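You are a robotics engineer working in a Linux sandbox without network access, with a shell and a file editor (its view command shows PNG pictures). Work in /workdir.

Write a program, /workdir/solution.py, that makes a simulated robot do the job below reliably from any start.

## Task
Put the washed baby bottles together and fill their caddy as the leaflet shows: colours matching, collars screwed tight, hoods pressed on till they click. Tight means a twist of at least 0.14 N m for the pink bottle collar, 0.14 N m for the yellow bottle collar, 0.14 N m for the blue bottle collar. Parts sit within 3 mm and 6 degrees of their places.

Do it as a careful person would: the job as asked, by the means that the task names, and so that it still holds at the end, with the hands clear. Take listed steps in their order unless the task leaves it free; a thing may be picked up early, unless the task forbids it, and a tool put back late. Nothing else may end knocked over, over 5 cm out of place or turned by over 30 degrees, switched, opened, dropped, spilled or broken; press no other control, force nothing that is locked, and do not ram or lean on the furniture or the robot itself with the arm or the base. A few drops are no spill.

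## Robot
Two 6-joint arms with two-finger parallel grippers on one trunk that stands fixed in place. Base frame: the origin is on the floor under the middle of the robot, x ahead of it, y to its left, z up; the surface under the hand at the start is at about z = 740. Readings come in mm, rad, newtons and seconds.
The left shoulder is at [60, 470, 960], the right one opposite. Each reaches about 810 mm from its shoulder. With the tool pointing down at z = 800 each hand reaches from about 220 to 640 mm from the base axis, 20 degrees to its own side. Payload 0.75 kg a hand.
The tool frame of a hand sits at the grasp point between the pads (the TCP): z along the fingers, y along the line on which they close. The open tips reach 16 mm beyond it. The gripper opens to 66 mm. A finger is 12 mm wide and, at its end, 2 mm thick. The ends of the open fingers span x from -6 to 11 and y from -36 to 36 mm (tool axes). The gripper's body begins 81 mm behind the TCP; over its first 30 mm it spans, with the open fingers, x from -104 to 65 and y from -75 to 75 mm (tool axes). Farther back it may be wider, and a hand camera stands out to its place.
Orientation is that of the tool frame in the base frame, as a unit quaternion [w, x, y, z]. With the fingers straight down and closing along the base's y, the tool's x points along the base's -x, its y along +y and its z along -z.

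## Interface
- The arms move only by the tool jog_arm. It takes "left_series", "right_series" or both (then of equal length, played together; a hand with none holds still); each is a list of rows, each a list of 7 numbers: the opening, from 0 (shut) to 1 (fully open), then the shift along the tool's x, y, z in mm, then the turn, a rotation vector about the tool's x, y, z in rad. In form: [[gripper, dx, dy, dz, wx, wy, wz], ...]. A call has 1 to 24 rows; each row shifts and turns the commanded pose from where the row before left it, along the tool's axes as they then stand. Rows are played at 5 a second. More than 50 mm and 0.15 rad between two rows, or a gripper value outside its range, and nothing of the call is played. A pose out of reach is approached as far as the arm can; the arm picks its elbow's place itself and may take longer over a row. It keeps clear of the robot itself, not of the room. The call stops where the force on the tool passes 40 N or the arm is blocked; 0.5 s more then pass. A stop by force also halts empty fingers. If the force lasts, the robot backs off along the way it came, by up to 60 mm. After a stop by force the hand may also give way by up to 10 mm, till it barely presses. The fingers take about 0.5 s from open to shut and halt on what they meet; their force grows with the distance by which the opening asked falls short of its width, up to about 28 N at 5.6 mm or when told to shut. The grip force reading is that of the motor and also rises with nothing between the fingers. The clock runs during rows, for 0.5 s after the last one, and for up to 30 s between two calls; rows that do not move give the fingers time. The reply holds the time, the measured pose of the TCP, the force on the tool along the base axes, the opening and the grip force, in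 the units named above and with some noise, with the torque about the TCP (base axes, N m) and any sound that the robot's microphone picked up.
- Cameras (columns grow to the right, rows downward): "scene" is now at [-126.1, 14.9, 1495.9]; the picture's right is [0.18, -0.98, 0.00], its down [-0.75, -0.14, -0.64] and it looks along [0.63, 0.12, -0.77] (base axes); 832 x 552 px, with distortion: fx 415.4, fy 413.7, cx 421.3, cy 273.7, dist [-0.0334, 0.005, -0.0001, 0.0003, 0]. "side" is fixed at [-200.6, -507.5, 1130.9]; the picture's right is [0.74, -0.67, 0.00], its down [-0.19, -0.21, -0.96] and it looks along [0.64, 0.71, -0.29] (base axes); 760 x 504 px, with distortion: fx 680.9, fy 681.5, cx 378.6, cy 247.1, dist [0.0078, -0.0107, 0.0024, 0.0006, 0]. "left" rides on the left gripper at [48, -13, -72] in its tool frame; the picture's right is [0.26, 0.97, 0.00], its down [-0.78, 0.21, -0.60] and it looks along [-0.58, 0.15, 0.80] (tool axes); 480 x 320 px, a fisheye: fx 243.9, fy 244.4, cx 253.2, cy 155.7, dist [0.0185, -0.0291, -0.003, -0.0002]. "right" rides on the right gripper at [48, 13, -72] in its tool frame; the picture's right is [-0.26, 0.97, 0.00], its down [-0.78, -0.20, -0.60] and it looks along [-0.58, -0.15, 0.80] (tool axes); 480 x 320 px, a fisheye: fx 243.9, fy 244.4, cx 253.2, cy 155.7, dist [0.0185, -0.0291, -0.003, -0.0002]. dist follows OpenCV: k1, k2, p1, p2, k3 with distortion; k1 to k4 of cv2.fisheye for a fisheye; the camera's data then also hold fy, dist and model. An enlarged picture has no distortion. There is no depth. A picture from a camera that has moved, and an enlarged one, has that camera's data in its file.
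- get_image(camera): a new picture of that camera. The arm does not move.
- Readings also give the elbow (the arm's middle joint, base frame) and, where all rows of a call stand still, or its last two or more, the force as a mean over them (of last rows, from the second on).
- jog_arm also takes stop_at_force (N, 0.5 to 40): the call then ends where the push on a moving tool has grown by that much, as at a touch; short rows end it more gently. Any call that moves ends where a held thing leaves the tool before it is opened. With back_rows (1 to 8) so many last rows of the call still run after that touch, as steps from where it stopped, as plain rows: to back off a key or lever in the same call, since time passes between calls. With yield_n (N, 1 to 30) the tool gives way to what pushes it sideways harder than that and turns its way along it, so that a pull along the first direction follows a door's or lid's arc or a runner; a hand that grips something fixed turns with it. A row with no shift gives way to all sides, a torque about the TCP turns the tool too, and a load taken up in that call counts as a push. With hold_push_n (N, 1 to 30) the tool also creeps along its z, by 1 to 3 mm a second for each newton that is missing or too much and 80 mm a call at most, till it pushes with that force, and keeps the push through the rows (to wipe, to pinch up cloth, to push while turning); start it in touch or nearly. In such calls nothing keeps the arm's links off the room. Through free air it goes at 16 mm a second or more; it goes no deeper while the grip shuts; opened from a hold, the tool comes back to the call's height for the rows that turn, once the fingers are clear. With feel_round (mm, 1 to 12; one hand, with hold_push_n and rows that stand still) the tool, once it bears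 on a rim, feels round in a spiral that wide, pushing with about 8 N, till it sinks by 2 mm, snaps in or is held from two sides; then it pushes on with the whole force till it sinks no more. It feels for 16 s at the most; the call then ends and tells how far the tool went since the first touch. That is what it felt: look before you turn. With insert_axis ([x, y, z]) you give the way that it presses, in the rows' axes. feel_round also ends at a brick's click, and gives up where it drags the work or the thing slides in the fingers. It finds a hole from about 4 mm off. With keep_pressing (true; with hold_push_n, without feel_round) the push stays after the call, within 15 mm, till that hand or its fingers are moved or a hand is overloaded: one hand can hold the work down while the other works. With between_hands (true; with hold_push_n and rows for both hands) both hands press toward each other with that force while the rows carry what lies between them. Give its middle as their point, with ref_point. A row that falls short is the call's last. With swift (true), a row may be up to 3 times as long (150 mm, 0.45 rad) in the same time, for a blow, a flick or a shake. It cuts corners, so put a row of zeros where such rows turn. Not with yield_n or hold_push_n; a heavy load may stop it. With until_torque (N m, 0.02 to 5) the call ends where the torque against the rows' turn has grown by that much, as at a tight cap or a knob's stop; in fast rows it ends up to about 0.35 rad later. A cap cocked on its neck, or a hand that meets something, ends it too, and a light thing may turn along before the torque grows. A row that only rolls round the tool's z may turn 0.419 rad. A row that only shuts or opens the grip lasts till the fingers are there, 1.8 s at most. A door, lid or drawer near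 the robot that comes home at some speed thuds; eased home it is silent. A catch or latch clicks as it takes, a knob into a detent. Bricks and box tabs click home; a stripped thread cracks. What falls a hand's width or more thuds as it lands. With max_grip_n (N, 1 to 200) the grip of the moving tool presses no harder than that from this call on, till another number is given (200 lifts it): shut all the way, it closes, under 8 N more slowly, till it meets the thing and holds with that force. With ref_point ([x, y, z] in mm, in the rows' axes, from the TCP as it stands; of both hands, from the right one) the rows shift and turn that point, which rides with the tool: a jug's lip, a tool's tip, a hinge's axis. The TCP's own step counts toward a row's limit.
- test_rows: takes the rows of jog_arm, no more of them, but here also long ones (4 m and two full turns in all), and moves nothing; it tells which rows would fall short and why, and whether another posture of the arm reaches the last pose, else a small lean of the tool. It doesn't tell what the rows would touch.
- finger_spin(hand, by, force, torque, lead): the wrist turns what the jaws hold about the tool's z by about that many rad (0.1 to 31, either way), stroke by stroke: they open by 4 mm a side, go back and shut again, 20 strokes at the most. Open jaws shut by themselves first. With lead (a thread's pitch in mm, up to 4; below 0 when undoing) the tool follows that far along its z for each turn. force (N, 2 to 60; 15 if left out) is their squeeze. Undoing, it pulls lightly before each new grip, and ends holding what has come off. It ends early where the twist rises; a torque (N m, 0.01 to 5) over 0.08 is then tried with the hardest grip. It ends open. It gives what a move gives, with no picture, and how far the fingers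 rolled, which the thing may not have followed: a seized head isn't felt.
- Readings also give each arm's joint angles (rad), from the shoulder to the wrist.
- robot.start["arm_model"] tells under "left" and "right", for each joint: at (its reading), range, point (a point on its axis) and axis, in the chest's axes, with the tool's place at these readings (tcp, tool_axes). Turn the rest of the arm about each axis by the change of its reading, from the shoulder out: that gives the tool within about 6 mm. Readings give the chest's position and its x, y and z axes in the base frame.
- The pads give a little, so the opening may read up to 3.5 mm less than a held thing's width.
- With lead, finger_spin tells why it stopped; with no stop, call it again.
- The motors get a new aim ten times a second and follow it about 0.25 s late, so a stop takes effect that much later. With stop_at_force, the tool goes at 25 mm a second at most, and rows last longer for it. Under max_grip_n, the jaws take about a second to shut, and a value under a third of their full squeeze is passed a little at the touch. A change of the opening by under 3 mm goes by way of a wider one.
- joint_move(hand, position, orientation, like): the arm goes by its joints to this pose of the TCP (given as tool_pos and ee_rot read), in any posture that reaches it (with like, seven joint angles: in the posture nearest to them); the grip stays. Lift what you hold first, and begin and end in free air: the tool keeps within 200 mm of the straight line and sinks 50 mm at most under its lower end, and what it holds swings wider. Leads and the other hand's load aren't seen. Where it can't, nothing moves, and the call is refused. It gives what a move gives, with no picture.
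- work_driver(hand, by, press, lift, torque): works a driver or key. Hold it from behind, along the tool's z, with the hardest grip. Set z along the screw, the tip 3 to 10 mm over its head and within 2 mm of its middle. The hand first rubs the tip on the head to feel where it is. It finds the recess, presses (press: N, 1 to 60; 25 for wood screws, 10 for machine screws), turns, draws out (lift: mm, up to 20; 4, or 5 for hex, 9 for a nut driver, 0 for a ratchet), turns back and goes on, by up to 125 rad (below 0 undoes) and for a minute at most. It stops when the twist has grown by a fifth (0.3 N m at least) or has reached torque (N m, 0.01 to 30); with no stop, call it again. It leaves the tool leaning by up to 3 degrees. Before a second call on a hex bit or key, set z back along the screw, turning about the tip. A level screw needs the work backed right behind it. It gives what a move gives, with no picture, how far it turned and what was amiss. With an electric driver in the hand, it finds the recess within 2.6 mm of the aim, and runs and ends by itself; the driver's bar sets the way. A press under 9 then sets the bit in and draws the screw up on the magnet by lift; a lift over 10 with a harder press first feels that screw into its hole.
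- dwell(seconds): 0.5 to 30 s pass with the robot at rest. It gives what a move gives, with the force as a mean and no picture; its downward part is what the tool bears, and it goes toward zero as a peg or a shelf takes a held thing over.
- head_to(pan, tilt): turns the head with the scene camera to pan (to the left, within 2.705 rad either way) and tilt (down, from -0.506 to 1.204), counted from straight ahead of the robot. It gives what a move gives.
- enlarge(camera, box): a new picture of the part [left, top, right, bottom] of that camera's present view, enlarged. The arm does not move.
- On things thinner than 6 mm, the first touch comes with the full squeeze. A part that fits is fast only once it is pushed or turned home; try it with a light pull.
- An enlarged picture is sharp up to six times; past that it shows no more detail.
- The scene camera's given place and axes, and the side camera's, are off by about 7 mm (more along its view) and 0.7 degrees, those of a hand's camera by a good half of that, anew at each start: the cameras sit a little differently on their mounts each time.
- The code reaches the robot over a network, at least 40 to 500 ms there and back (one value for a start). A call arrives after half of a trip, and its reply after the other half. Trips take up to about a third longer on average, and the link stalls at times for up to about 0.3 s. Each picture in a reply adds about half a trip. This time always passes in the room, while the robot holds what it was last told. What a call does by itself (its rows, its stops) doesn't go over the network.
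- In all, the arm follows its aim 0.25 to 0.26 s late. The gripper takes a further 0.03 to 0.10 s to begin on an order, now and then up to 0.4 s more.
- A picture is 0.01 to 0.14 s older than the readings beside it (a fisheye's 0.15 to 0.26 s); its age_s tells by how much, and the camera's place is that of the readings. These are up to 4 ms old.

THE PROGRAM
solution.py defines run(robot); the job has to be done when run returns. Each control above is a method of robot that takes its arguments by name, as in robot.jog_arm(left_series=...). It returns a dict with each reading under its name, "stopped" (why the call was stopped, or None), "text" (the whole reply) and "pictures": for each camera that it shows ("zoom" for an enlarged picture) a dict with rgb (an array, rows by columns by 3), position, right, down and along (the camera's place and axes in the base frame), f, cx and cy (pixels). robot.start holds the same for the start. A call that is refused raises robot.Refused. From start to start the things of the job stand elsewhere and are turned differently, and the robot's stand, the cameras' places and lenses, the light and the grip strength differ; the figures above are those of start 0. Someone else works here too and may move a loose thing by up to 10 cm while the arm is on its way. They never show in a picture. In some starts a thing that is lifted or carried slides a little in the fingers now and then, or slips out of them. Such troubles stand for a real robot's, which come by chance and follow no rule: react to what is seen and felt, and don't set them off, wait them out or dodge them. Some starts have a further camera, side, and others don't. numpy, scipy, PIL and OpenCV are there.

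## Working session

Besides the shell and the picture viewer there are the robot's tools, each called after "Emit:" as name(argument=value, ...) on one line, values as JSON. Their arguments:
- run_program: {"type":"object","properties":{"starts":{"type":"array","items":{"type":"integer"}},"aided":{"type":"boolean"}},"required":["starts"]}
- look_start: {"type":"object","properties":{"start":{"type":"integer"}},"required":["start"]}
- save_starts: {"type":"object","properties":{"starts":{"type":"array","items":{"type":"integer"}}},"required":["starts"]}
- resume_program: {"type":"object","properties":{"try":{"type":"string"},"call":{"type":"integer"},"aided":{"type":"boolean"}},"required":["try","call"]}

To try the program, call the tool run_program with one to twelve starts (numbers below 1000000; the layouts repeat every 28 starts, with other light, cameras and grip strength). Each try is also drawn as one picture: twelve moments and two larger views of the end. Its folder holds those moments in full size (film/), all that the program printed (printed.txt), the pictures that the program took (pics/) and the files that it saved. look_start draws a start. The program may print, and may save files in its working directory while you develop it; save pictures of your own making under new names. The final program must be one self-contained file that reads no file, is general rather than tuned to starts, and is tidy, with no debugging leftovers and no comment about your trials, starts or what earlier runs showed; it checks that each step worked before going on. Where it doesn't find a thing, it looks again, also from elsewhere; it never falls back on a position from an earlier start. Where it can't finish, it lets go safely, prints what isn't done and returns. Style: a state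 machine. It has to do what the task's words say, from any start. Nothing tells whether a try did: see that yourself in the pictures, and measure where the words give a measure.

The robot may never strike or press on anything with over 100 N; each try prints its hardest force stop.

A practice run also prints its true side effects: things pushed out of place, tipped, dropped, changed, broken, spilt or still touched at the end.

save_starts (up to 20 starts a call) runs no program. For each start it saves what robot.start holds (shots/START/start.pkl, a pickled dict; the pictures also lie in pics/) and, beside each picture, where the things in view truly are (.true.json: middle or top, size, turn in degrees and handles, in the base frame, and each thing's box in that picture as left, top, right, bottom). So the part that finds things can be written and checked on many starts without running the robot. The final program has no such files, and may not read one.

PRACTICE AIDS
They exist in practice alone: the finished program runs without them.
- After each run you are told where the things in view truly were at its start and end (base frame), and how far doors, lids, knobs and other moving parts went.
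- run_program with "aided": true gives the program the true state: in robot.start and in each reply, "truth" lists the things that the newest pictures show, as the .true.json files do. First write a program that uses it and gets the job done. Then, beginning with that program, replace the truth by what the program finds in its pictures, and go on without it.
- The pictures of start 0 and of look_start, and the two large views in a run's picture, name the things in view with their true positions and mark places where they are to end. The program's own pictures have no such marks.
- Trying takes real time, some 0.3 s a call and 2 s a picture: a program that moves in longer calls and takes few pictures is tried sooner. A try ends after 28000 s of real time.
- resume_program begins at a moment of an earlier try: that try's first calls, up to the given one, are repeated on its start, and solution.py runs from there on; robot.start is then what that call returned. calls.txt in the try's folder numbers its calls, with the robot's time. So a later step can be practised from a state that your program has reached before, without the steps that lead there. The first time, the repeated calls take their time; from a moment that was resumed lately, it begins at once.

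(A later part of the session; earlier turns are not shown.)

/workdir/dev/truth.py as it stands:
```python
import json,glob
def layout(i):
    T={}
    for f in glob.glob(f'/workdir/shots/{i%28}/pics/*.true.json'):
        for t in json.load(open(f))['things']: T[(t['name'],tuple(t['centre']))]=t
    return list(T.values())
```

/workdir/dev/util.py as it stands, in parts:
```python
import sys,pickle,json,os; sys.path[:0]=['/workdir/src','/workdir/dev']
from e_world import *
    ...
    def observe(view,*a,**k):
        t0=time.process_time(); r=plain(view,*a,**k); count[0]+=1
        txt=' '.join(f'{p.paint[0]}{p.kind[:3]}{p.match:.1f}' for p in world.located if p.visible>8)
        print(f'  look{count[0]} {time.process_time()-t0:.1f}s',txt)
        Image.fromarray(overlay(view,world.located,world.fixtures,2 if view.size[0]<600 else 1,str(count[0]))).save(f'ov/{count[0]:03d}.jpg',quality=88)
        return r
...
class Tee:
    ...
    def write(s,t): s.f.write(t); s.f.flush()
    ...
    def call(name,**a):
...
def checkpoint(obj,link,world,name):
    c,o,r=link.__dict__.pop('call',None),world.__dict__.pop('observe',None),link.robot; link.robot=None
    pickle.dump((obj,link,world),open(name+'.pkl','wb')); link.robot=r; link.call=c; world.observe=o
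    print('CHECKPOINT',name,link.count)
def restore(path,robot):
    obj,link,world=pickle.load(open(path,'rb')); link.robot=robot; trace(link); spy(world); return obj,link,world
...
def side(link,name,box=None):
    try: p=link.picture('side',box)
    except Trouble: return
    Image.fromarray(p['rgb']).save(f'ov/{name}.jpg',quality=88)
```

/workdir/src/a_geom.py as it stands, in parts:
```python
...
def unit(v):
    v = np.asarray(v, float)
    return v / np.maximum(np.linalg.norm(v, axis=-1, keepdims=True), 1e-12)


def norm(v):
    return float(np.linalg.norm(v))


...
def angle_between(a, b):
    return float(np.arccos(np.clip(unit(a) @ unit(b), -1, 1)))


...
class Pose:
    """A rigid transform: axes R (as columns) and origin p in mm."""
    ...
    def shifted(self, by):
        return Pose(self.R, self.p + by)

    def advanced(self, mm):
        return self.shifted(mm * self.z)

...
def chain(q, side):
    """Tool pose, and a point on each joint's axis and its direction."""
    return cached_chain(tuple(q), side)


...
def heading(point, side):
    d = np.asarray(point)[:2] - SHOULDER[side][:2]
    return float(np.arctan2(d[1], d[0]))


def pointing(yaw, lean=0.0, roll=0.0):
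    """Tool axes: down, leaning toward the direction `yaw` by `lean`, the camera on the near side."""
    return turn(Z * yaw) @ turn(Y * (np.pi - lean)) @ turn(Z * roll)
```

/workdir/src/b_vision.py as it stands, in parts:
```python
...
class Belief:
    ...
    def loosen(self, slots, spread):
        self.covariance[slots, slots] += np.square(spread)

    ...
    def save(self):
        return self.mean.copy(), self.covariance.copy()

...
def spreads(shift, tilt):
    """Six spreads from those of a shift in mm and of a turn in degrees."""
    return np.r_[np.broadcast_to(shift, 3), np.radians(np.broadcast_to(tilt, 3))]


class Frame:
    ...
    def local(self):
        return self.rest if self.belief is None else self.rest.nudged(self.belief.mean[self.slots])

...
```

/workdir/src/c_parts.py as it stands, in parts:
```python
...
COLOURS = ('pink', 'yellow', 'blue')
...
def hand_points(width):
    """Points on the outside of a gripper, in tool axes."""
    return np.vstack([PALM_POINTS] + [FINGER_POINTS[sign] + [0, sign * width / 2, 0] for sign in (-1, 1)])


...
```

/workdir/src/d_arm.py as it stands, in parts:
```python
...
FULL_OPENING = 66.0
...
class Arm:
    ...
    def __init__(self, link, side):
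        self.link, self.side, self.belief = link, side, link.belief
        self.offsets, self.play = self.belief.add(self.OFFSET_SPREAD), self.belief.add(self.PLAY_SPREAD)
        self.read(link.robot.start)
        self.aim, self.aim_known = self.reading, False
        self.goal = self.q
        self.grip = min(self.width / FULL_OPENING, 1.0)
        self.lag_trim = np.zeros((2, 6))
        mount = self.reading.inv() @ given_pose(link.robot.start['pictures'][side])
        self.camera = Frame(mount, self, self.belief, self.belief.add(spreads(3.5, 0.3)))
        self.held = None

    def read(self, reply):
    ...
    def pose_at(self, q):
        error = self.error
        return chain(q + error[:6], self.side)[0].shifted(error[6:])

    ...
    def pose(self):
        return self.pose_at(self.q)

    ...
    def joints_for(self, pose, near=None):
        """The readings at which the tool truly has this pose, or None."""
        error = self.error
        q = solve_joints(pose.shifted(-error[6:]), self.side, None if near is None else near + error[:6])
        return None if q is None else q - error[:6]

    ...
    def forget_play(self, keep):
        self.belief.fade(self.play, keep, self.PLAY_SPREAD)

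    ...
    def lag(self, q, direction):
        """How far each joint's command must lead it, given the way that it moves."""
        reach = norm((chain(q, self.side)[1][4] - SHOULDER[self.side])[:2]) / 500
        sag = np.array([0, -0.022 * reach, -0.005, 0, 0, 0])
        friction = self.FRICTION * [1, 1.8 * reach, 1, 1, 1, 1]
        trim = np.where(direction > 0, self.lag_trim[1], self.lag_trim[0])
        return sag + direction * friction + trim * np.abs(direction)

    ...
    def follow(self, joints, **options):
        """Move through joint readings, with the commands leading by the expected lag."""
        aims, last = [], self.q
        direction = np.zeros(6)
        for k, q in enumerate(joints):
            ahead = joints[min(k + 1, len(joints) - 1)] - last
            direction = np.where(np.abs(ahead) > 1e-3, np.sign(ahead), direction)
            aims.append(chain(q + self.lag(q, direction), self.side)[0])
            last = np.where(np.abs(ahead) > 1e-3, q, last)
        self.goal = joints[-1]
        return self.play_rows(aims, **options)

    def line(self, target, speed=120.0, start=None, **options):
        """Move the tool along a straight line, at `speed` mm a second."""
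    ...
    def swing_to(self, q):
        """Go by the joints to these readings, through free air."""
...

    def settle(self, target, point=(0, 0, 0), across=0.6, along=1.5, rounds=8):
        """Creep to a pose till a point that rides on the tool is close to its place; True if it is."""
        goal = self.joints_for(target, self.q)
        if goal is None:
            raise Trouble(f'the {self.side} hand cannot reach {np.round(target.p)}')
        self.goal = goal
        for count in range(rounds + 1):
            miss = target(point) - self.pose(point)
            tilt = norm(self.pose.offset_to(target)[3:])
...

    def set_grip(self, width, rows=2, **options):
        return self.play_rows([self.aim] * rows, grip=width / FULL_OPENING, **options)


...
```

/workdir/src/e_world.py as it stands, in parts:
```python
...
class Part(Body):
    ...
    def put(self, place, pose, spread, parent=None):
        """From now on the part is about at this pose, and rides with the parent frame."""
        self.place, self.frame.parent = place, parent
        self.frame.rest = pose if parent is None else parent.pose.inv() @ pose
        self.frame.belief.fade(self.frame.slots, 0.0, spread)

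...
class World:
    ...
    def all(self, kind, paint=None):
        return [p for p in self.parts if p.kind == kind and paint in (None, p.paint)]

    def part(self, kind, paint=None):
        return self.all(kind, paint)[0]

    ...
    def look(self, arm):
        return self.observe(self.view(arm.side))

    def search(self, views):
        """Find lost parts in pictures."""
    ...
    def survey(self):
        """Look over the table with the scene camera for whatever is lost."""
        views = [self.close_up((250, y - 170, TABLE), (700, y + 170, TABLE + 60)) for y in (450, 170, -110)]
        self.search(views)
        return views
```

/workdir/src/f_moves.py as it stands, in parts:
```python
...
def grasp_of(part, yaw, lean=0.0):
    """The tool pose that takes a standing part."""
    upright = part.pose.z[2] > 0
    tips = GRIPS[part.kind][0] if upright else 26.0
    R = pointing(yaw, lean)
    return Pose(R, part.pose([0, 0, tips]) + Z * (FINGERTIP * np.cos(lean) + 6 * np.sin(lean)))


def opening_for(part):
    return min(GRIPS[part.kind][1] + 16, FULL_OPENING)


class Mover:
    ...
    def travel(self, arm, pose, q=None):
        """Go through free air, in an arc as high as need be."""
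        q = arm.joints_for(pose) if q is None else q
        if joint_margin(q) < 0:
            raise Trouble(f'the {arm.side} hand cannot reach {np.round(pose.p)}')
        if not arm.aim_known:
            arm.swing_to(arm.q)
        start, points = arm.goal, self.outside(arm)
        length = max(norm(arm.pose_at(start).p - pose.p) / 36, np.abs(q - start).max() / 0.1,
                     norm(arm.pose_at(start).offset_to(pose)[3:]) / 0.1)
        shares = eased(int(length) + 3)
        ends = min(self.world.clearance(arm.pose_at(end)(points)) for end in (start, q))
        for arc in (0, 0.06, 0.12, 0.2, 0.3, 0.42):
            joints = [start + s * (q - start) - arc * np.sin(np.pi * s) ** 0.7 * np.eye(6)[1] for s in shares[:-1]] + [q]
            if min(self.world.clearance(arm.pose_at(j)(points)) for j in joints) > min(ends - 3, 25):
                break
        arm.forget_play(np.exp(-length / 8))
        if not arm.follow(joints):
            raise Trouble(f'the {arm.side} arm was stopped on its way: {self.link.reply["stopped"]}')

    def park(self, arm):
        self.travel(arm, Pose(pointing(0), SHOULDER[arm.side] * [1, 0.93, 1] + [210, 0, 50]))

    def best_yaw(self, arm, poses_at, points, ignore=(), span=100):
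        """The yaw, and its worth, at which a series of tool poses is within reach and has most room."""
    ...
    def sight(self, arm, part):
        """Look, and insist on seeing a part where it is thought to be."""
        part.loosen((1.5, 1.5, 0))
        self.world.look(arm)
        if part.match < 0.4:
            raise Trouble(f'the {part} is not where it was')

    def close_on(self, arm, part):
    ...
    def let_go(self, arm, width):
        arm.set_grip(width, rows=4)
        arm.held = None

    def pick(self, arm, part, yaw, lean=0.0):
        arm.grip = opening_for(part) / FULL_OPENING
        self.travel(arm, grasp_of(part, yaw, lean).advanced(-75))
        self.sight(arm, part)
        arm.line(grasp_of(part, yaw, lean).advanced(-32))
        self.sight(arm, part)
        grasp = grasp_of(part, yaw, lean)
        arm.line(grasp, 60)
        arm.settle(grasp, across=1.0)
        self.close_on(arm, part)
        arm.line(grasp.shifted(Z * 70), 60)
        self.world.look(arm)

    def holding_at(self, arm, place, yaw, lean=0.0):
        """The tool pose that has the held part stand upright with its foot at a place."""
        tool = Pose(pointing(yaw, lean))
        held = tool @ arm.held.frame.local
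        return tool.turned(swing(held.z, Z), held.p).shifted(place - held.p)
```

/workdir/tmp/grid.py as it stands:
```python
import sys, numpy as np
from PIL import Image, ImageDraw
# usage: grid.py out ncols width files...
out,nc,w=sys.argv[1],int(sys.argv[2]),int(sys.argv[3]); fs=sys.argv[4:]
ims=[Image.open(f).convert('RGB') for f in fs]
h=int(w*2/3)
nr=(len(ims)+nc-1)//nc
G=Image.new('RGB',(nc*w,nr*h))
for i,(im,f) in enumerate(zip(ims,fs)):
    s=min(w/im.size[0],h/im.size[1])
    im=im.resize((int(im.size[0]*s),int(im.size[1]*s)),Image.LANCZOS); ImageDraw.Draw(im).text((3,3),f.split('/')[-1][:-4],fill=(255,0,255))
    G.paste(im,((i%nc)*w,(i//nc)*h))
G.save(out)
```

```bash
cd /workdir && python3 - <<'EOF'
s=open('src/d_arm.py').read()
a=s.index('    def settle('); b=s.index('    def set_grip')
s=s[:a]+'''    def creep(self, target, back, point=(0, 0, 0)):
        """Come slowly onto a pose from a little way back, and allow for the miss from then on."""
        start = target.shifted(back)
        self.line(start, 70)
        self.line(target, 14)
        miss = target(point) - self.pose(point)
        self.bias = np.clip(self.bias + 0.7 * miss, -4, 4)

'''+s[b:]
s=s.replace("        self.lag_trim = np.zeros((2, 6))\n","        self.bias = np.zeros(3)\n")
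s=s.replace('''        trim = np.where(direction > 0, self.lag_trim[1], self.lag_trim[0])
        return sag + direction * friction + trim * np.abs(direction)''','''        return sag + direction * friction''')
s=s.replace("aims.append(chain(q + self.lag(q, direction), self.side)[0])","aims.append(chain(q + self.lag(q, direction), self.side)[0].shifted(self.bias))")
open('src/d_arm.py','w').write(s)
s=open('src/f_moves.py').read()
s=s.replace('''        arm.forget_play(np.exp(-length / 8))
''','''        arm.forget_play(np.exp(-length / 8))
        arm.bias = np.zeros(3)
''')
a=s.index('    def pick(')
b=s.index('    def holding_at')
s=s[:a]+'''    def line_up(self, arm, target, back, part, tolerance=1.0):
        """Creep onto a pose and look, till it is met. `target` gives the pose from what is known by then."""
        for _ in range(4):
            point = (0, 0, 0) if arm.held is None else arm.held.frame.local.p
            arm.creep(target(), back, point)
            self.sight(arm, part)
            point = (0, 0, 0) if arm.held is None else arm.held.frame.local.p
            miss = target()(point) - arm.pose(point)
            print('     miss', miss.round(1), np.degrees(angle_between(target().z, arm.pose.z)).round(1))
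            if norm(np.cross(miss, unit(back))) < tolerance and angle_between(target().z, arm.pose.z) < 0.03:
                return

    def pick(self, arm, part, yaw, lean=0.0):
        def grasp():
            return grasp_of(part, yaw, lean)

        arm.grip = opening_for(part) / FULL_OPENING
        self.travel(arm, grasp().advanced(-75))
        self.sight(arm, part)
        arm.line(grasp().advanced(-32))
        self.sight(arm, part)
        self.line_up(arm, grasp, -12 * grasp().z, part, 1.5)
        self.close_on(arm, part)
        arm.line(arm.pose.shifted(Z * 70), 60)
        self.sight(arm, part)

'''+s[b:]
s=s.replace('''        part.loosen((1.5, 1.5, 0))
        self.world.look(arm)
        if part.match < 0.4:
''','''        if part.place == 'hand':
            part.loosen(0.5, 1.0)
        elif part.place != 'caddy':
            part.loosen((1.5, 1.5, 0))
        view = self.world.view(arm.side)
        self.world.observe(view)
        if part.match < 0.4:
            if part.place == 'table':
                part.place = 'lost'
                self.world.search([view])
''')
open('src/f_moves.py','w').write(s)
EOF
cat > solution.py <<'EOF'
import sys; sys.path[:0]=['/workdir/dev']
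from util import *
def run(robot):
    sys.stdout=Tee()
    m,link,world=restore('/workdir/runs/008_start0/bottles.pkl',robot); L,R=link.arms['left'],link.arms['right']; L.bias=R.bias=np.zeros(3)
    for c in COLOURS:
        cup=world.part('cup',c); world.part('bottle',c).put('caddy',Pose(None,cup.pose.p),spreads((.4,.4,.1),.3),cup.frame)
    def fetch(t):
        for _ in range(3):
            try:
                if t.place=='lost': m.park(L); world.survey()
                _,yaw=m.best_yaw(L,lambda y:[grasp_of(t,y),grasp_of(t,y).advanced(-75)],hand_points(opening_for(t)),[t])
                m.pick(L,t,yaw); print('inhand',t.frame.local.p,t.frame.local.z); return
            except Trouble as e: print('TROUBLE',e,t.place); L.line(L.pose.shifted(Z*60))
    for c,t in zip(COLOURS,sorted(world.all('teat'),key=lambda t:-t.pose.p[1])):
        b=world.part('bottle',c); fetch(t)
        yaw=heading(b.pose.p,'left'); over=lambda h: m.holding_at(L,b.pose([0,0,102+h]),yaw)
        m.travel(L,over(45)); m.sight(L,t); m.line_up(L,lambda: over(7),Z*12,t)
        L.line(over(-1),14); print('at',t.pose.p-b.pose.p)
        m.let_go(L,44); t.put('caddy',Pose(None,b.pose([0,0,102])),spreads((1,1,1),1.5),b.frame); L.line(L.pose.shifted(Z*45),60); world.look(L); print('placed',t.pose.p-b.pose.p,t.pose.z)
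    side(link,'teats',[180,200,520,420])
    checkpoint(m,link,world,'teats')
    c='yellow'; t=world.part('collar',c); b=world.part('bottle',c); fetch(t)
    yaw=heading(b.pose.p,'left'); over=lambda h: m.holding_at(L,b.pose([0,0,h]),yaw)
    m.travel(L,over(160)); m.sight(L,t); m.line_up(L,lambda: over(116),Z*12,t)
    for h in (108,104,100,97,94):
        L.line(over(h),10); print('at',h,t.pose.p-b.pose.p)
    world.look(L); side(link,'collar0',[300,150,480,270])
    checkpoint(m,link,world,'collar')
    for k in range(5):
        link.call('jog_arm',left_series=[[0,0,0,0,0,0,0.15]]*3,hold_push_n=5); print('turn',t.pose.p-b.pose.p,L.q[5])
    world.look(L); side(link,'collar1',[300,150,480,270])
    for k in range(3):
        r=link.call('finger_spin',hand='left',by=6.28,force=25,torque=0.16,lead=3); print('spin',t.pose.p-b.pose.p,L.q[5]); side(link,f'collar{k+2}',[300,150,480,270])
EOF
```

```text
(no output)
```

Emit:
resume_program(try="008_start0", call=213, aided=true)

```text
start 0: the program ran to its end; ended at 747 s after 132 calls; force stops 0; side effects: none; picture: runs/011_start0/film.png
truly, at the start (base frame, mm): pink baby bottle middle [389.0, 485.0, 800.0], turned 87.0 degrees; bottle teat middle [336.0, 269.0, 760.0], turned 117.0 degrees; yellow baby bottle middle [474.0, 481.0, 800.0], turned 157.0 degrees; bottle teat middle [412.0, 178.0, 760.0], turned 99.0 degrees; blue baby bottle middle [304.0, 489.0, 800.0], turned -133.0 degrees; bottle teat middle [368.0, 57.0, 760.0], turned 98.0 degrees; teat brush middle [471.0, 419.0, 805.0], turned 87.0 degrees; pink bottle collar middle [586.0, -64.0, 751.0], turned 81.0 degrees; pink bottle hood middle [454.0, -150.0, 762.0], turned 73.0 degrees; yellow bottle collar middle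 [285.0, -25.0, 751.0], turned 72.0 degrees; yellow bottle hood middle [583.0, -138.0, 762.0], turned 94.0 degrees; blue bottle collar middle [448.0, -22.0, 751.0], turned 79.0 degrees; blue bottle hood middle [341.0, -157.0, 762.0], turned 74.0 degrees; bottle drying board middle [388.0, 465.0, 765.0], turned -93.0 degrees; baby bottle caddy middle [495.0, 175.0, 760.0], turned -90.0 degrees; juicer lid middle [350.0, -355.0, 782.0], turned 90.0 degrees
truly, at the end (base frame, mm): pink baby bottle middle [496.0, 279.0, 801.0], turned 74.0 degrees; bottle teat middle [496.0, 280.0, 870.0], turned 129.0 degrees; yellow baby bottle middle [495.0, 196.0, 801.0], turned -102.0 degrees; bottle teat middle [495.0, 197.0, 870.0], turned 58.0 degrees; blue baby bottle middle [496.0, 110.0, 801.0], turned -82.0 degrees; bottle teat middle [496.0, 109.0, 870.0], turned 107.0 degrees; teat brush middle [471.0, 419.0, 805.0], turned 87.0 degrees; pink bottle collar middle [586.0, -64.0, 751.0], turned 81.0 degrees; pink bottle hood middle [454.0, -150.0, 762.0], turned 73.0 degrees; yellow bottle collar middle [495.0, 196.0, 855.0], turned 86.0 degrees; yellow bottle hood middle [583.0, -138.0, 762.0], turned 94.0 degrees; blue bottle collar middle [448.0, -22.0, 751.0], turned 79.0 degrees; blue bottle hood middle [341.0, -157.0, 762.0], turned 74.0 degrees; baby bottle caddy middle [495.0, 175.0, 760.0], turned -90.0 degrees; juicer lid middle [350.0, -355.0, 782.0], turned 90.0 degrees; baby bottle leaflet middle [740.0, 65.0, 873.0], turned -87.0 degrees
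```

```bash
cd /workdir && grep -E "miss|TROUBLE|placed|inhand|^at" runs/011_start0/log.txt | head -40| cut -c1-100 | paste -sd' '; sed -n '/CHECKPOINT teats/,$p' runs/011_start0/log.txt | cut -c1-420 | tail -42; cd runs/011_start0/ov; ls | tail -12; python3 /workdir/tmp/grid.py /workdir/tmp/a.png 3 600 teats.jpg collar0.jpg collar1.jpg collar4.jpg $(ls 0*.jpg | tail -2)
```

```text
     miss [ 1.6 -0.1 -0.9] 0.2      miss [ 0.5 -0.2  0.9] 0.3 inhand [ 0.03  0.17 23.52] [ 0.01  0.   -1.  ]      miss [ 1.   0.1 -0.3] 0.4      miss [ 0.1  0.8 -0.1] 0.1 at [ -0.13   0.43 102.61] placed [ -0.44  -0.14 102.12] [-0.01  0.    1.  ] TROUBLE the teat is not where it was table      miss [-0.  -1.1 -0.2] 0.3 inhand [-0.3   0.12 23.66] [ 0. -0. -1.]      miss [0.7 0.2 0.4] 0.1 at [ -0.22  -0.02 102.79] placed [ -0.57  -0.34 102.18] [-0.  0.  1.]      miss [ 1.6 -0.3 -0.4] 0.1      miss [ 0.4 -1.1  0.9] 0.0 TROUBLE the left hand closed to 35.7 mm on the teat table      miss [ 3.2 -3.3  2.6] 0.8      miss [-0.1  2.3 -0.2] 0.2      miss [ 1.5  1.2 -1.3] 0.3      miss [ 1.  -1.2  1.3] 0.5 inhand [-1.1   0.24 22.69] [ 0.02 -0.   -1.  ]      miss [ 0.3 -1.4  3. ] 0.2      miss [ 0.1 -0.1  1.3] 0.3 at [  0.35  -0.34 102.2 ] placed [ -0.63  -0.23 102.17] [-0.  0.  1.]      miss [ 0.7 -1.   1. ] 0.2 inhand [-1.32  0.16 19.04] [ 0.  0. -1.]      miss [1.3 0.7 0.3] 0.1      miss [ 0.7 -0.3  0.9] 0.4 at 108 [ -0.01  -0.13 107.89] at 104 [ -0.95   0.18 102.18] at 100 [ -0.21  -0.   100.81] at 97 [  0.36  -0.42 100.76] at 94 [  1.9   -0.84 101.13]
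   #103 t526 jog_a l n6  p[293.  -20.5 825.2] w45.5 g28.3 F[ 0.8 -2.6 -6. ] Mz-0.04  
  look37 0.4s ycol0.8 phoo1.0 bhoo1.0
inhand [-1.32  0.16 19.04] [ 0.  0. -1.]
   #105 t530 jog_a l n11  p[501.5 199.4 924.8] w45.5 g28.2 F[-2.5  2.9  1.4] Mz-0.01  
  look38 1.0s pcup1.0 ycup0.5 bcup0.7 pbot0.9 ybot1.0 bbot0.9 ycol0.8 bcol1.0 otea0.9 otea1.0
   #107 t532 jog_a l n3  p[502.1 199.3 895.2] w45.5 g27.7 F[ 0.9 -0.9  2.7] Mz0.02  
   #108 t534 jog_a l n5  p[502.6 199.2 883.4] w45.5 g28.3 F[ 0.5 -0.5  3.5] Mz0.06  
  look39 1.0s pcup0.7 ycup0.8 bcup0.8 pbot0.9 ybot1.0 ycol0.8 otea0.9 otea1.0
     miss [1.3 0.7 0.3] 0.1
   #110 t537 jog_a l n2  p[502.9 198.9 891.1] w45.5 g28.2 F[ 2.7 -2.  -5.6] Mz-0.05  
   #111 t539 jog_a l n5  p[503.3 199.8 882.5] w45.5 g28.1 F[ 1.3 -0.9  3.1] Mz0.01  
  look40 1.1s pcup0.8 ycup0.7 bcup0.7 pbot0.9 ybot1.0 ycol0.8 otea0.9 otea1.0
     miss [ 0.7 -0.3  0.9] 0.4
   #113 t542 jog_a l n4  p[503.6 198.9 875.1] w45.5 g28.0 F[ 1.  -0.8  3.7] Mz-0.01  
at 108 [ -0.01  -0.13 107.89]
   #114 t543 jog_a l n3  p[502.8 199.2 869.4] w45.5 g28.3 F[-2.3  0.3  2.4] Mz0.01  
at 104 [ -0.95   0.18 102.18]
   #115 t544 jog_a l n3  p[503.4 199.  868.1] w45.5 g27.6 F[-3.3  2.9  6.8] Mz0.05  
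at 100 [ -0.21  -0.   100.81]
   #116 t545 jog_a l n2  p[504.  198.6 868. ] w45.5 g28.1 F[ 6.2 -4.9  6.8] Mz0.05  
at 97 [  0.36  -0.42 100.76]
   #117 t546 jog_a l n2  p[505.3 198.3 868.4] w45.5 g28.5 F[ 2.5 -1.7 16.3] Mz0.11  
at 94 [  1.9   -0.84 101.13]
  look41 1.0s pcup0.7 ycup0.8 bcup0.8 pbot0.8 ybot0.7 ycol0.9 otea0.9 otea0.3
CHECKPOINT collar 119
   #120 t550 jog_a l n3 {'hold_push_n': 5} p[504.6 199.  868. ] w45.5 g28.2 F[ 1.  -1.2  6. ] Mz0.13  
turn [  0.81  -0.49 100.81] 0.34122079882105577
   #121 t551 jog_a l n3 {'hold_push_n': 5} p[504.7 199.1 867.6] w45.5 g27.8 F[-2.9  1.9  8.9] Mz0.08  
turn [  0.45  -0.6  100.37] 0.7891674429133269
   #122 t552 jog_a l n3 {'hold_push_n': 5} p[504.6 199.6 867.3] w45.5 g28.3 F[-5.4  3.5  6.2] Mz0.07  
turn [ -0.24  -0.13 100.07] 1.2456049857114642
   #123 t554 jog_a l n3 {'hold_push_n': 5} p[505.2 200.  867. ] w45.5 g27.7 F[-4.9  3.5  8.4] Mz0.01  
turn [-0.08  0.54 99.74] 1.6936917465944965
   #124 t555 jog_a l n3 {'hold_push_n': 5} p[505.2 199.7 866.9] w45.5 g27.9 F[-4.8  3.   6.5] Mz0.06  
turn [-0.44  0.68 99.62] 2.1420529267056194
  look42 0.8s pcup0.6 ycup0.6 bcup0.4 pbot0.9 ybot1.0 bbot0.7 pcol0.9 ycol0.9 otea1.0 otea0.9
   #127 t621 finge l n0 {'by': 6.28, 'force': 25, 'torque': 0.16, 'lead': 3} p[507.3 199.2 863.8] w65.5 g0.1 F[-1.6  0.9  1.8] Mz0.02  fingers rolled: 4.712 | strokes: 4
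spin [ 1.75  0.52 96.92] 2.6232022130407304
   #129 t684 finge l n0 {'by': 6.28, 'force': 25, 'torque': 0.16, 'lead': 3} p[508.4 199.8 848.8] w66.1 g0.0 F[ 0.8 -0.1  2.9] Mz0.04  fingers rolled: 1.082 | strokes: 3
spin [ 2.74  1.28 81.91] 2.5967510922985637
   #131 t746 finge l n0 {'by': 6.28, 'force': 25, 'torque': 0.16, 'lead': 3} p[507.3 200.  858.3] w66.1 g0.0 F[ 1.3 -1.6  3.2] Mz0.1  fingers rolled: 4.869 | strokes: 4
spin [ 1.64  1.86 91.34] 3.01105718853004
037.jpg
038.jpg
039.jpg
040.jpg
041.jpg
042.jpg
collar0.jpg
collar1.jpg
collar2.jpg
collar3.jpg
collar4.jpg
teats.jpg
```

View /workdir/tmp/a.png

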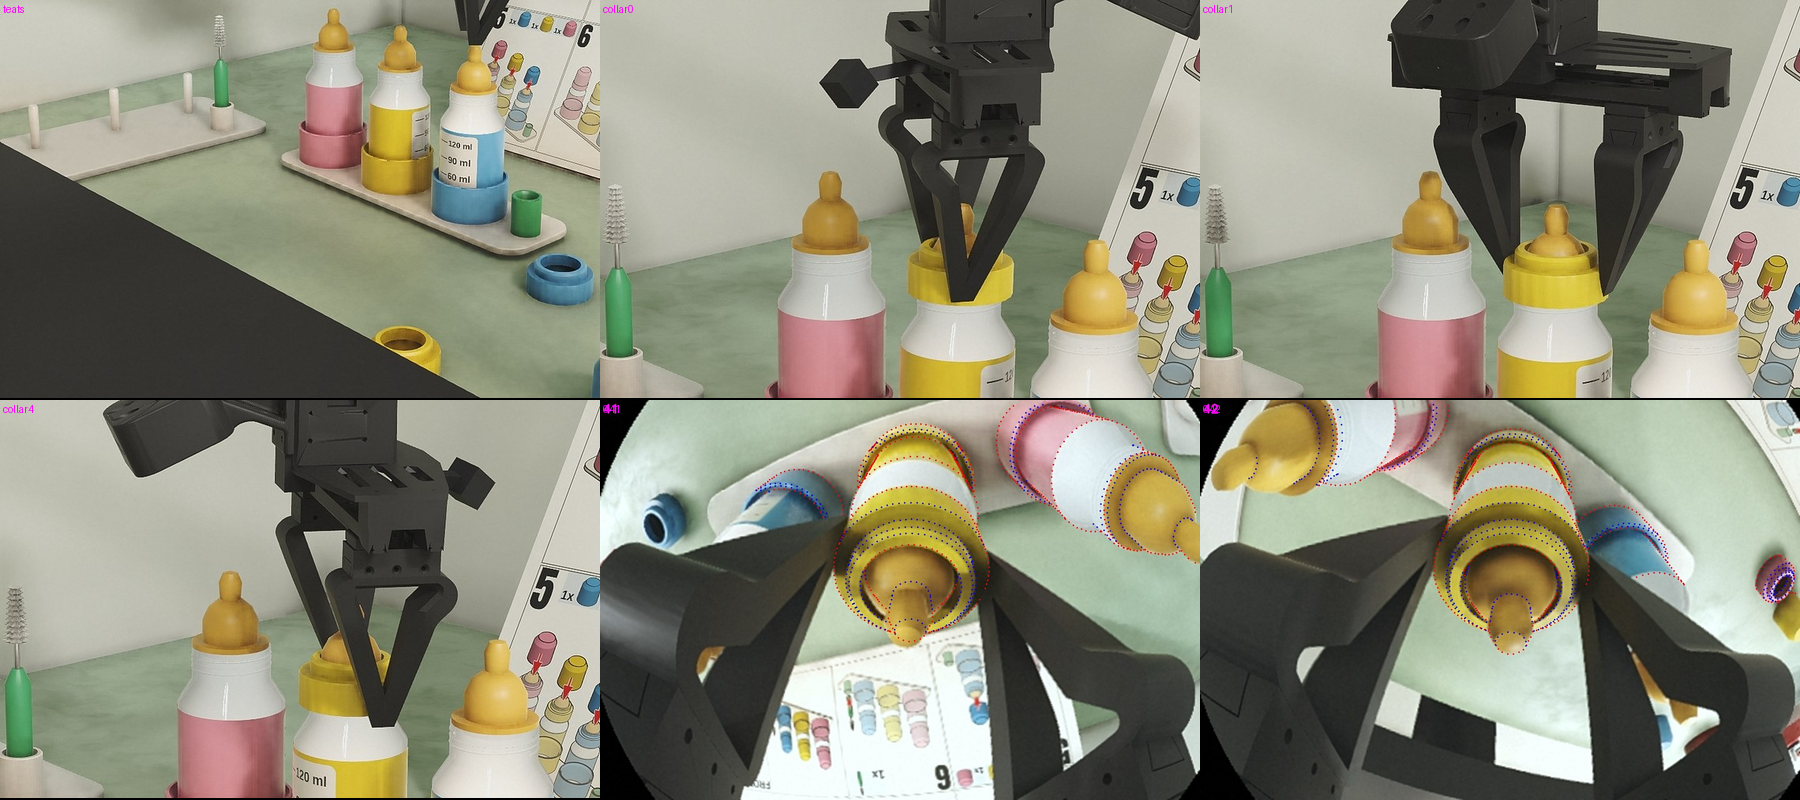

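```bash
cd /workdir && head -3 runs/011_start0/calls.txt; grep -n "finger_spin" runs/011_start0/calls.txt; cat >> dev/util.py <<'EOF'
def tell(link,*names,box=(300,150,480,270),save=None):
    r=link.call('enlarge',camera='side',box=list(box))
    if save: Image.fromarray(r['pictures']['zoom']['rgb']).save(f'ov/{save}.jpg',quality=88)
    T=r['truth']; T=T['things'] if isinstance(T,dict) else T
    print('TRUTH',[(t['name'],t['centre'],t['yaw'],t['tilt'],t['foot_top_z']) for t in T if any(n in t['name'] for n in names)])
EOF
cat > solution.py <<'EOF'
import sys; sys.path[:0]=['/workdir/dev']
from util import *
def run(robot):
    sys.stdout=Tee()
    m,link,world=restore('/workdir/runs/011_start0/collar.pkl',robot); L,R=link.arms['left'],link.arms['right']
    c='yellow'; t=world.part('collar',c); b=world.part('bottle',c)
    names=('yellow baby','yellow bottle collar'); tell(link,*names)
    for stroke in range(4):
        while L.q[5]<2.3:
            r=link.call('jog_arm',left_series=[[0,0,0,0,0,0,0.15]]*5,hold_push_n=4); print('turn',t.pose.p-b.pose.p,L.q[5],L.moment); tell(link,*names)
        if stroke==3: break
        link.call('jog_arm',left_series=[[0.9,0,0,0,0,0,0]]*3)
        link.call('jog_arm',left_series=[[0.9,0,0,0,0,0,-0.4]]*int((L.q[5]+2.3)/.4))
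        link.call('jog_arm',left_series=[[0,0,0,0,0,0,0]]*4); tell(link,*names,save=f's{stroke}')
EOF
```

```text
1 0.9 s joint_move
2 5.0 s jog_arm
3 5.8 s joint_move
340:340 621.3 s finger_spin
342:342 683.7 s finger_spin
344:344 746.5 s finger_spin
```

Emit:
resume_program(try="011_start0", call=332, aided=true)

```text
start 0: the program ran to its end; ended at 618 s after 63 calls; force stops 0; side effects: bb bottle yellow is still touched; bb collar yellow is still touched; picture: runs/012_start0/film.png
truly, at the start (base frame, mm): pink baby bottle middle [389.0, 485.0, 800.0], turned 87.0 degrees; bottle teat middle [336.0, 269.0, 760.0], turned 117.0 degrees; yellow baby bottle middle [474.0, 481.0, 800.0], turned 157.0 degrees; bottle teat middle [412.0, 178.0, 760.0], turned 99.0 degrees; blue baby bottle middle [304.0, 489.0, 800.0], turned -133.0 degrees; bottle teat middle [368.0, 57.0, 760.0], turned 98.0 degrees; teat brush middle [471.0, 419.0, 805.0], turned 87.0 degrees; pink bottle collar middle [586.0, -64.0, 751.0], turned 81.0 degrees; pink bottle hood middle [454.0, -150.0, 762.0], turned 73.0 degrees; yellow bottle collar middle [285.0, -25.0, 751.0], turned 72.0 degrees; yellow bottle hood middle [583.0, -138.0, 762.0], turned 94.0 degrees; blue bottle collar middle [448.0, -22.0, 751.0], turned 79.0 degrees; blue bottle hood middle [341.0, -157.0, 762.0], turned 74.0 degrees; bottle drying board middle [388.0, 465.0, 765.0], turned -93.0 degrees; baby bottle caddy middle [495.0, 175.0, 760.0], turned -90.0 degrees; juicer lid middle [350.0, -355.0, 782.0], turned 90.0 degrees
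truly, at the end (base frame, mm): pink baby bottle middle [497.0, 279.0, 801.0], turned 74.0 degrees; bottle teat middle [496.0, 279.0, 870.0], turned 129.0 degrees; yellow baby bottle middle [497.0, 195.0, 802.0], turned 119.0 degrees; bottle teat middle [496.0, 194.0, 870.0], turned -82.0 degrees; blue baby bottle middle [496.0, 110.0, 801.0], turned -82.0 degrees; bottle teat middle [495.0, 109.0, 870.0], turned 108.0 degrees; teat brush middle [471.0, 419.0, 805.0], turned 87.0 degrees; pink bottle collar middle [586.0, -64.0, 751.0], turned 81.0 degrees; pink bottle hood middle [454.0, -150.0, 762.0], turned 73.0 degrees; yellow bottle collar middle [497.0, 195.0, 856.0], turned 112.0 degrees; yellow bottle hood middle [583.0, -138.0, 762.0], turned 94.0 degrees; blue bottle collar middle [448.0, -22.0, 751.0], turned 79.0 degrees; blue bottle hood middle [341.0, -157.0, 762.0], turned 74.0 degrees; baby bottle caddy middle [495.0, 175.0, 760.0], turned -90.0 degrees; juicer lid middle [350.0, -355.0, 782.0], turned 90.0 degrees; baby bottle leaflet middle [740.0, 65.0, 873.0], turned -87.0 degrees
```

```bash
cd /workdir && python3 - <<'EOF'
import re
L=open('runs/012_start0/log.txt').read().split('\n')
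for l in L:
    if l.startswith('TRUTH'):
        T=eval(l[6:]); print('   ',[(t[0][7:11],t[2],t[3],t[4][0]) for t in T])
    elif l.startswith('turn'): print(' q6',l.split(']')[1][:6],l.split(']')[0][5:],end='')
    elif '#' in l: print(re.sub(r"jog_a l|\{.*\}|t\d+ ",'',l)[:200],end='')
EOF
```

```text
    [('baby', 22.0, 1, 749.0), ('bott', 104.0, 1, 849.0)]
   #2  n5  p[504.9 199.  867.6] w45.5 g28.6 F[-2.9  1.3  8.8] Mz0.06   q6  0.645 [  0.8   -0.63 100.36    [('baby', 20.0, 1, 749.0), ('bott', 62.0, 1, 849.0)]
   #4  n5  p[504.8 199.8 867.6] w45.5 g28.0 F[-0.9  1.5  3.6] Mz0.05   q6  1.389 [ -0.25   0.17 100.32    [('baby', 20.0, 1, 749.0), ('bott', 19.0, 1, 848.0)]
   #6  n5  p[505.5 199.9 866.7] w45.5 g28.3 F[ 3.1 -0.8  7.1] Mz0.02   q6  2.141 [-0.17  0.92 99.49    [('baby', 15.0, 0, 749.0), ('bott', -24.0, 0, 848.0)]
   #8  n5  p[505.2 199.4 866.6] w45.5 g27.9 F[-2.   1.4  7.1] Mz0.1   q6  2.890 [-0.55  1.24 99.35    [('baby', 6.0, 0, 749.0), ('bott', -67.0, 0, 848.0)]
   #10  n3  p[504.6 200.  862. ] w59.5 g0.0 F[-2.8  1.   2.6] Mz0.02     #11  n13  p[503.2 201.5 857.5] w59.5 g0.1 F[-3.5  2.2  0.1] Mz-0.05     #12  n4  p[503.  201.9 857.5] w45.8 g27.8 F[0.4 0.2 1.6] Mz0.02      [('baby', 6.0, 0, 749.0), ('bott', -67.0, 0, 848.0)]
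   #14  n5  p[505.3 200.  856.9] w45.5 g27.5 F[-2.1  0.6  9.3] Mz0.12   q6  -1.56 [ 1.38  2.67 89.7     [('baby', -13.0, 0, 749.0), ('bott', -110.0, 0, 847.0)]
   #16  n5  p[505.2 199.4 856.7] w45.5 g27.5 F[ 3.3 -2.9  8.5] Mz0.12   q6  -0.81 [ 1.8   1.21 89.44    [('baby', -15.0, 0, 749.0), ('bott', -153.0, 0, 847.0)]
   #18  n5  p[504.6 199.  856.3] w45.5 g27.3 F[-7.4  4.9  5.8] Mz0.03   q6  -0.06 [ 1.1  -0.06 89.1     [('baby', -16.0, 0, 749.0), ('bott', 164.0, 0, 847.0)]
   #20  n5  p[504.  198.1 856.2] w45.5 g27.8 F[ 1.5 -1.4  6.8] Mz0.05   q6  0.685 [-0.17 -1.62 88.94    [('baby', -18.0, 0, 749.0), ('bott', 121.0, 0, 846.0)]
   #22  n5  p[503.8 198.4 855.7] w45.5 g27.6 F[ 0.8 -1.5  7.1] Mz0.1   q6  1.435 [-1.23 -1.23 88.45    [('baby', -20.0, 0, 749.0), ('bott', 78.0, 0, 846.0)]
   #24  n5  p[503.6 199.3 855. ] w45.5 g27.5 F[-1.3  0.6  5.9] Mz0.09   q6  2.187 [-2.14  0.33 87.71    [('baby', -21.0, 0, 749.0), ('bott', 34.0, 0, 846.0)]
   #26  n5  p[503.8 200.1 854.8] w45.5 g27.5 F[ 1.2 -1.2  6.4] Mz0.07   q6  2.936 [-2.02  2.04 87.6     [('baby', -21.0, 0, 749.0), ('bott', -8.0, 1, 845.0)]
   #28  n3  p[503.4 200.7 852.5] w59.5 g0.2 F[ 1.8 -1.4  3. ] Mz0.04     #29  n13  p[502.1 201.6 850.2] w59.5 g0.1 F[-7.6  5.8  0.5] Mz-0.06     #30  n4  p[502.1 201.4 850.2] w44.1 g27.6 F[-0.3 -1.   2.8] Mz0.03      [('baby', -21.0, 1, 749.0), ('bott', -8.0, 1, 846.0)]
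   #32  n5  p[504.4 202.1 850. ] w44.1 g28.2 F[-5.6  2.9  6.6] Mz0.09   q6  -1.51 [ 0.31  4.77 82.8     [('baby', -51.0, 1, 749.0), ('bott', -50.0, 1, 845.0)]
   #34  n5  p[505.  202.3 850. ] w44.1 g28.2 F[-6.8  4.9  5.8] Mz0.04   q6  -0.76 [ 1.62  4.22 82.75    [('baby', -94.0, 1, 749.0), ('bott', -94.0, 1, 845.0)]
   #36  n5  p[505.3 201.2 850.2] w44.1 g27.8 F[ 1.  -1.6  9. ] Mz0.06   q6  -0.01 [ 1.82  2.16 82.92    [('baby', -137.0, 1, 749.0), ('bott', -137.0, 1, 845.0)]
   #38  n5  p[505.4 200.4 850. ] w44.1 g28.1 F[ 5.7 -3.9  9.7] Mz0.15   q6  0.727 [ 1.18  0.66 82.73    [('baby', -179.0, 1, 749.0), ('bott', -179.0, 1, 845.0)]
   #40  n5  p[504.6 199.  850. ] w44.1 g27.9 F[ 2.6 -2.8  9.1] Mz0.19   q6  1.476 [-0.45 -0.62 82.75    [('baby', 138.0, 1, 749.0), ('bott', 137.0, 1, 845.0)]
   #42  n5  p[504.3 198.8 850.1] w44.1 g28.0 F[-2.4  0.9  5.3] Mz0.12   q6  2.229 [-1.48 -0.18 82.83    [('baby', 98.0, 1, 749.0), ('bott', 95.0, 1, 845.0)]
   #44  n5  p[504.2 199.4 850. ] w44.1 g27.5 F[-2.7  1.6  7.8] Mz0.1   q6  2.973 [-1.56  1.37 82.78    [('baby', 58.0, 1, 749.0), ('bott', 52.0, 1, 845.0)]
   #46  n3  p[504.4 200.5 848.9] w59.1 g0.0 F[-0.1 -1.9  3.6] Mz0.06     #47  n13  p[502.7 202.6 845.9] w59.1 g0.2 F[-8.5  5.8 -0.3] Mz-0.04     #48  n4  p[504.1 202.1 848.7] w44.4 g27.6 F[-4.9  3.7  3.1] Mz-0.01      [('baby', 57.0, 0, 749.0), ('bott', 51.0, 0, 845.0)]
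   #50  n5  p[504.5 200.8 848.8] w44.4 g27.7 F[-4.7  3.2  4. ] Mz0.04   q6  -1.46 [ 0.57  3.4  81.55    [('baby', 15.0, 0, 749.0), ('bott', 8.0, 0, 845.0)]
   #52  n5  p[505.2 201.2 848.9] w44.4 g27.5 F[-6.6  2.6  5.6] Mz0.1   q6  -0.71 [ 1.83  2.99 81.64    [('baby', -28.0, 0, 749.0), ('bott', -34.0, 0, 845.0)]
   #54  n5  p[504.8 199.  848.8] w44.4 g27.5 F[ 0.6 -2.4  7.1] Mz0.06   q6  0.032 [ 1.29 -0.17 81.61    [('baby', -71.0, 0, 749.0), ('bott', -77.0, 0, 845.0)]
   #56  n5  p[504.5 197.8 848.5] w44.4 g27.8 F[ 0.1 -2.4  9. ] Mz0.11   q6  0.775 [ 0.31 -1.91 81.31    [('baby', -114.0, 0, 749.0), ('bott', -120.0, 0, 845.0)]
   #58  n5  p[503.7 198.4 848.7] w44.4 g28.1 F[-2.   0.9  7.5] Mz0.15   q6  1.521 [-1.41 -1.22 81.46    [('baby', -157.0, 0, 749.0), ('bott', -163.0, 0, 845.0)]
   #60  n5  p[504.1 199.8 848.7] w44.4 g27.9 F[-3.6  1.9  4.5] Mz0.09   q6  2.275 [-1.67  0.97 81.45    [('baby', 161.0, 0, 749.0), ('bott', 154.0, 0, 845.0)]
   #62  n5  p[504.4 200.7 848.8] w44.4 g27.4 F[ 1.7 -1.8  7.4] Mz0.12   q6  3.012 [-1.41  2.8  81.61    [('baby', 119.0, 1, 749.0), ('bott', 112.0, 1, 845.0)]
```

```bash
cd /workdir
ls runs/003_start0/pics runs/004_start0/pics | head -30
```

```text
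runs/003_start0/pics:
000_left.json
000_left.png
000_right.json
000_right.png
000_scene.json
000_scene.png
000_side.json
000_side.png
003_zoom.json
003_zoom.png
004_zoom.json
004_zoom.png
005_zoom.json
005_zoom.png
006_zoom.json
006_zoom.png
007_zoom.json
007_zoom.png
009_left.json
009_left.png

runs/004_start0/pics:
000_left.json
000_left.png
000_right.json
000_right.png
000_scene.json
000_scene.png
000_side.json
```

View /workdir/runs/003_start0/pics/003_zoom.png

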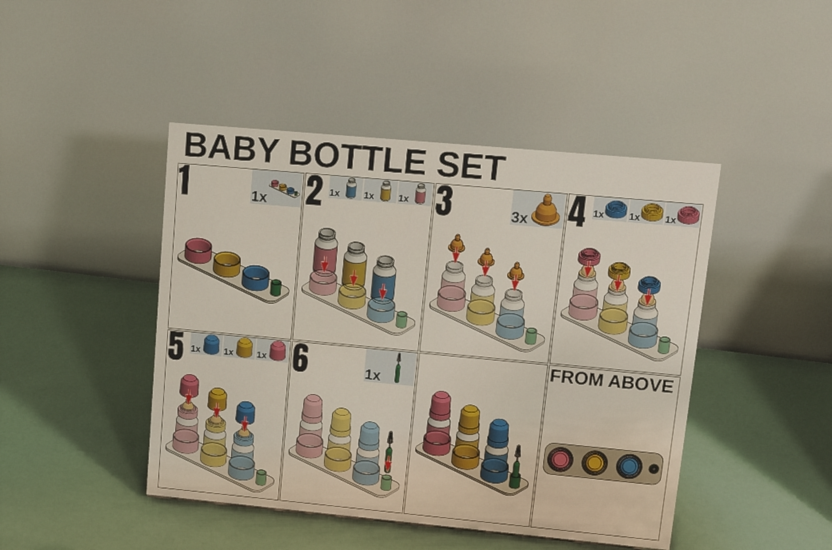

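```bash
cd /workdir && cat > tmp/show.py <<'EOF'
import re,sys
for l in open(sys.argv[1]).read().split('\n'):
    if l.startswith('TRUTH'):
        T=eval(l[6:]); print('   ',[(t[0][7:11],t[2],t[3],t[4][0]) for t in T])
    elif '#' in l: print(re.sub(r"jog_a l|t\d+ |hold_push_n|until_torque|'",'',l)[:330],end='')
    elif l: print(' ',l,end='')
EOF
cat > solution.py <<'EOF'
import sys; sys.path[:0]=['/workdir/dev']
from util import *
def run(robot):
    sys.stdout=Tee()
    m,link,world=restore('/workdir/runs/011_start0/collar.pkl',robot); L,R=link.arms['left'],link.arms['right']
    c='yellow'; t=world.part('collar',c); b=world.part('bottle',c)
    names=('yellow baby','yellow bottle collar'); tell(link,*names)
    def at(q6,h):
        T=Pose(pointing(heading(b.pose.p,'left')),b.pose([0,0,h+19.5])); q=L.joints_for(T,L.q); q[5]=q6; return q
    def regrip(h):
        L.swing_to(L.q); L.set_grip(58,3); L.follow([at(q6,h+6) for q6 in np.linspace(L.q[5],-2.6,40)]); L.line(L.pose_at(at(-2.6,h)),14); L.set_grip(0,4); tell(link,*names)
    def stroke(n,push,**o):
        r=link.call('jog_arm',left_series=[[0,0,0,0,0,0,0.15]]*n,hold_push_n=push,**o); print('q6',L.q[5].round(2)); tell(link,*names); return r
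    stroke(18,4); regrip(99); stroke(18,4); stroke(18,4); regrip(97)
    for k in range(6): stroke(3,4)
    for push in (10,20,28):
        link.call('jog_arm',left_series=[[0,0,0,0,0,0,0]]*10,hold_push_n=push); tell(link,*names)
        stroke(3,push); stroke(2,push)
    tell(link,*names,save='a')
    regrip(96.5)
    link.call('jog_arm',left_series=[[0,0,0,0,0,0,0]]*14,hold_push_n=28)
    for tq in (0.05,0.08,0.11,0.14,0.17,0.2,0.25):
        link.call('jog_arm',left_series=[[0,0,0,0,0,0,-0.06]]*1,hold_push_n=28)
        stroke(5,28,until_torque=tq)
EOF
```

```text
(no output)
```

Emit:
resume_program(try="011_start0", call=332, aided=true)

```text
start 0: the program ran to its end; ended at 654 s after 81 calls; force stops 0; side effects: bb bottle yellow is still touched; bb collar yellow is still touched; picture: runs/013_start0/film.png
truly, at the start (base frame, mm): pink baby bottle middle [389.0, 485.0, 800.0], turned 87.0 degrees; bottle teat middle [336.0, 269.0, 760.0], turned 117.0 degrees; yellow baby bottle middle [474.0, 481.0, 800.0], turned 157.0 degrees; bottle teat middle [412.0, 178.0, 760.0], turned 99.0 degrees; blue baby bottle middle [304.0, 489.0, 800.0], turned -133.0 degrees; bottle teat middle [368.0, 57.0, 760.0], turned 98.0 degrees; teat brush middle [471.0, 419.0, 805.0], turned 87.0 degrees; pink bottle collar middle [586.0, -64.0, 751.0], turned 81.0 degrees; pink bottle hood middle [454.0, -150.0, 762.0], turned 73.0 degrees; yellow bottle collar middle [285.0, -25.0, 751.0], turned 72.0 degrees; yellow bottle hood middle [583.0, -138.0, 762.0], turned 94.0 degrees; blue bottle collar middle [448.0, -22.0, 751.0], turned 79.0 degrees; blue bottle hood middle [341.0, -157.0, 762.0], turned 74.0 degrees; bottle drying board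 middle [388.0, 465.0, 765.0], turned -93.0 degrees; baby bottle caddy middle [495.0, 175.0, 760.0], turned -90.0 degrees; juicer lid middle [350.0, -355.0, 782.0], turned 90.0 degrees
truly, at the end (base frame, mm): pink baby bottle middle [509.0, 278.0, 801.0], turned 72.0 degrees; bottle teat middle [509.0, 278.0, 870.0], turned 128.0 degrees; yellow baby bottle middle [505.0, 188.0, 804.0], turned -35.0 degrees; bottle teat middle [506.0, 178.0, 872.0], turned 124.0 degrees; blue baby bottle middle [500.0, 108.0, 801.0], turned -85.0 degrees; bottle teat middle [500.0, 108.0, 870.0], turned 104.0 degrees; teat brush middle [471.0, 419.0, 805.0], turned 87.0 degrees; pink bottle collar middle [586.0, -64.0, 751.0], turned 81.0 degrees; pink bottle hood middle [454.0, -150.0, 762.0], turned 73.0 degrees; yellow bottle collar middle [506.0, 180.0, 856.0], turned 72.0 degrees; yellow bottle hood middle [583.0, -138.0, 762.0], turned 94.0 degrees; blue bottle collar middle [448.0, -22.0, 751.0], turned 79.0 degrees; blue bottle hood middle [341.0, -157.0, 762.0], turned 74.0 degrees; baby bottle caddy middle [504.0, 174.0, 760.0], turned -93.0 degrees; baby bottle leaflet middle [740.0, 65.0, 873.0], turned -87.0 degrees; juicer lid middle [350.0, -355.0, 782.0], turned 90.0 degrees
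```

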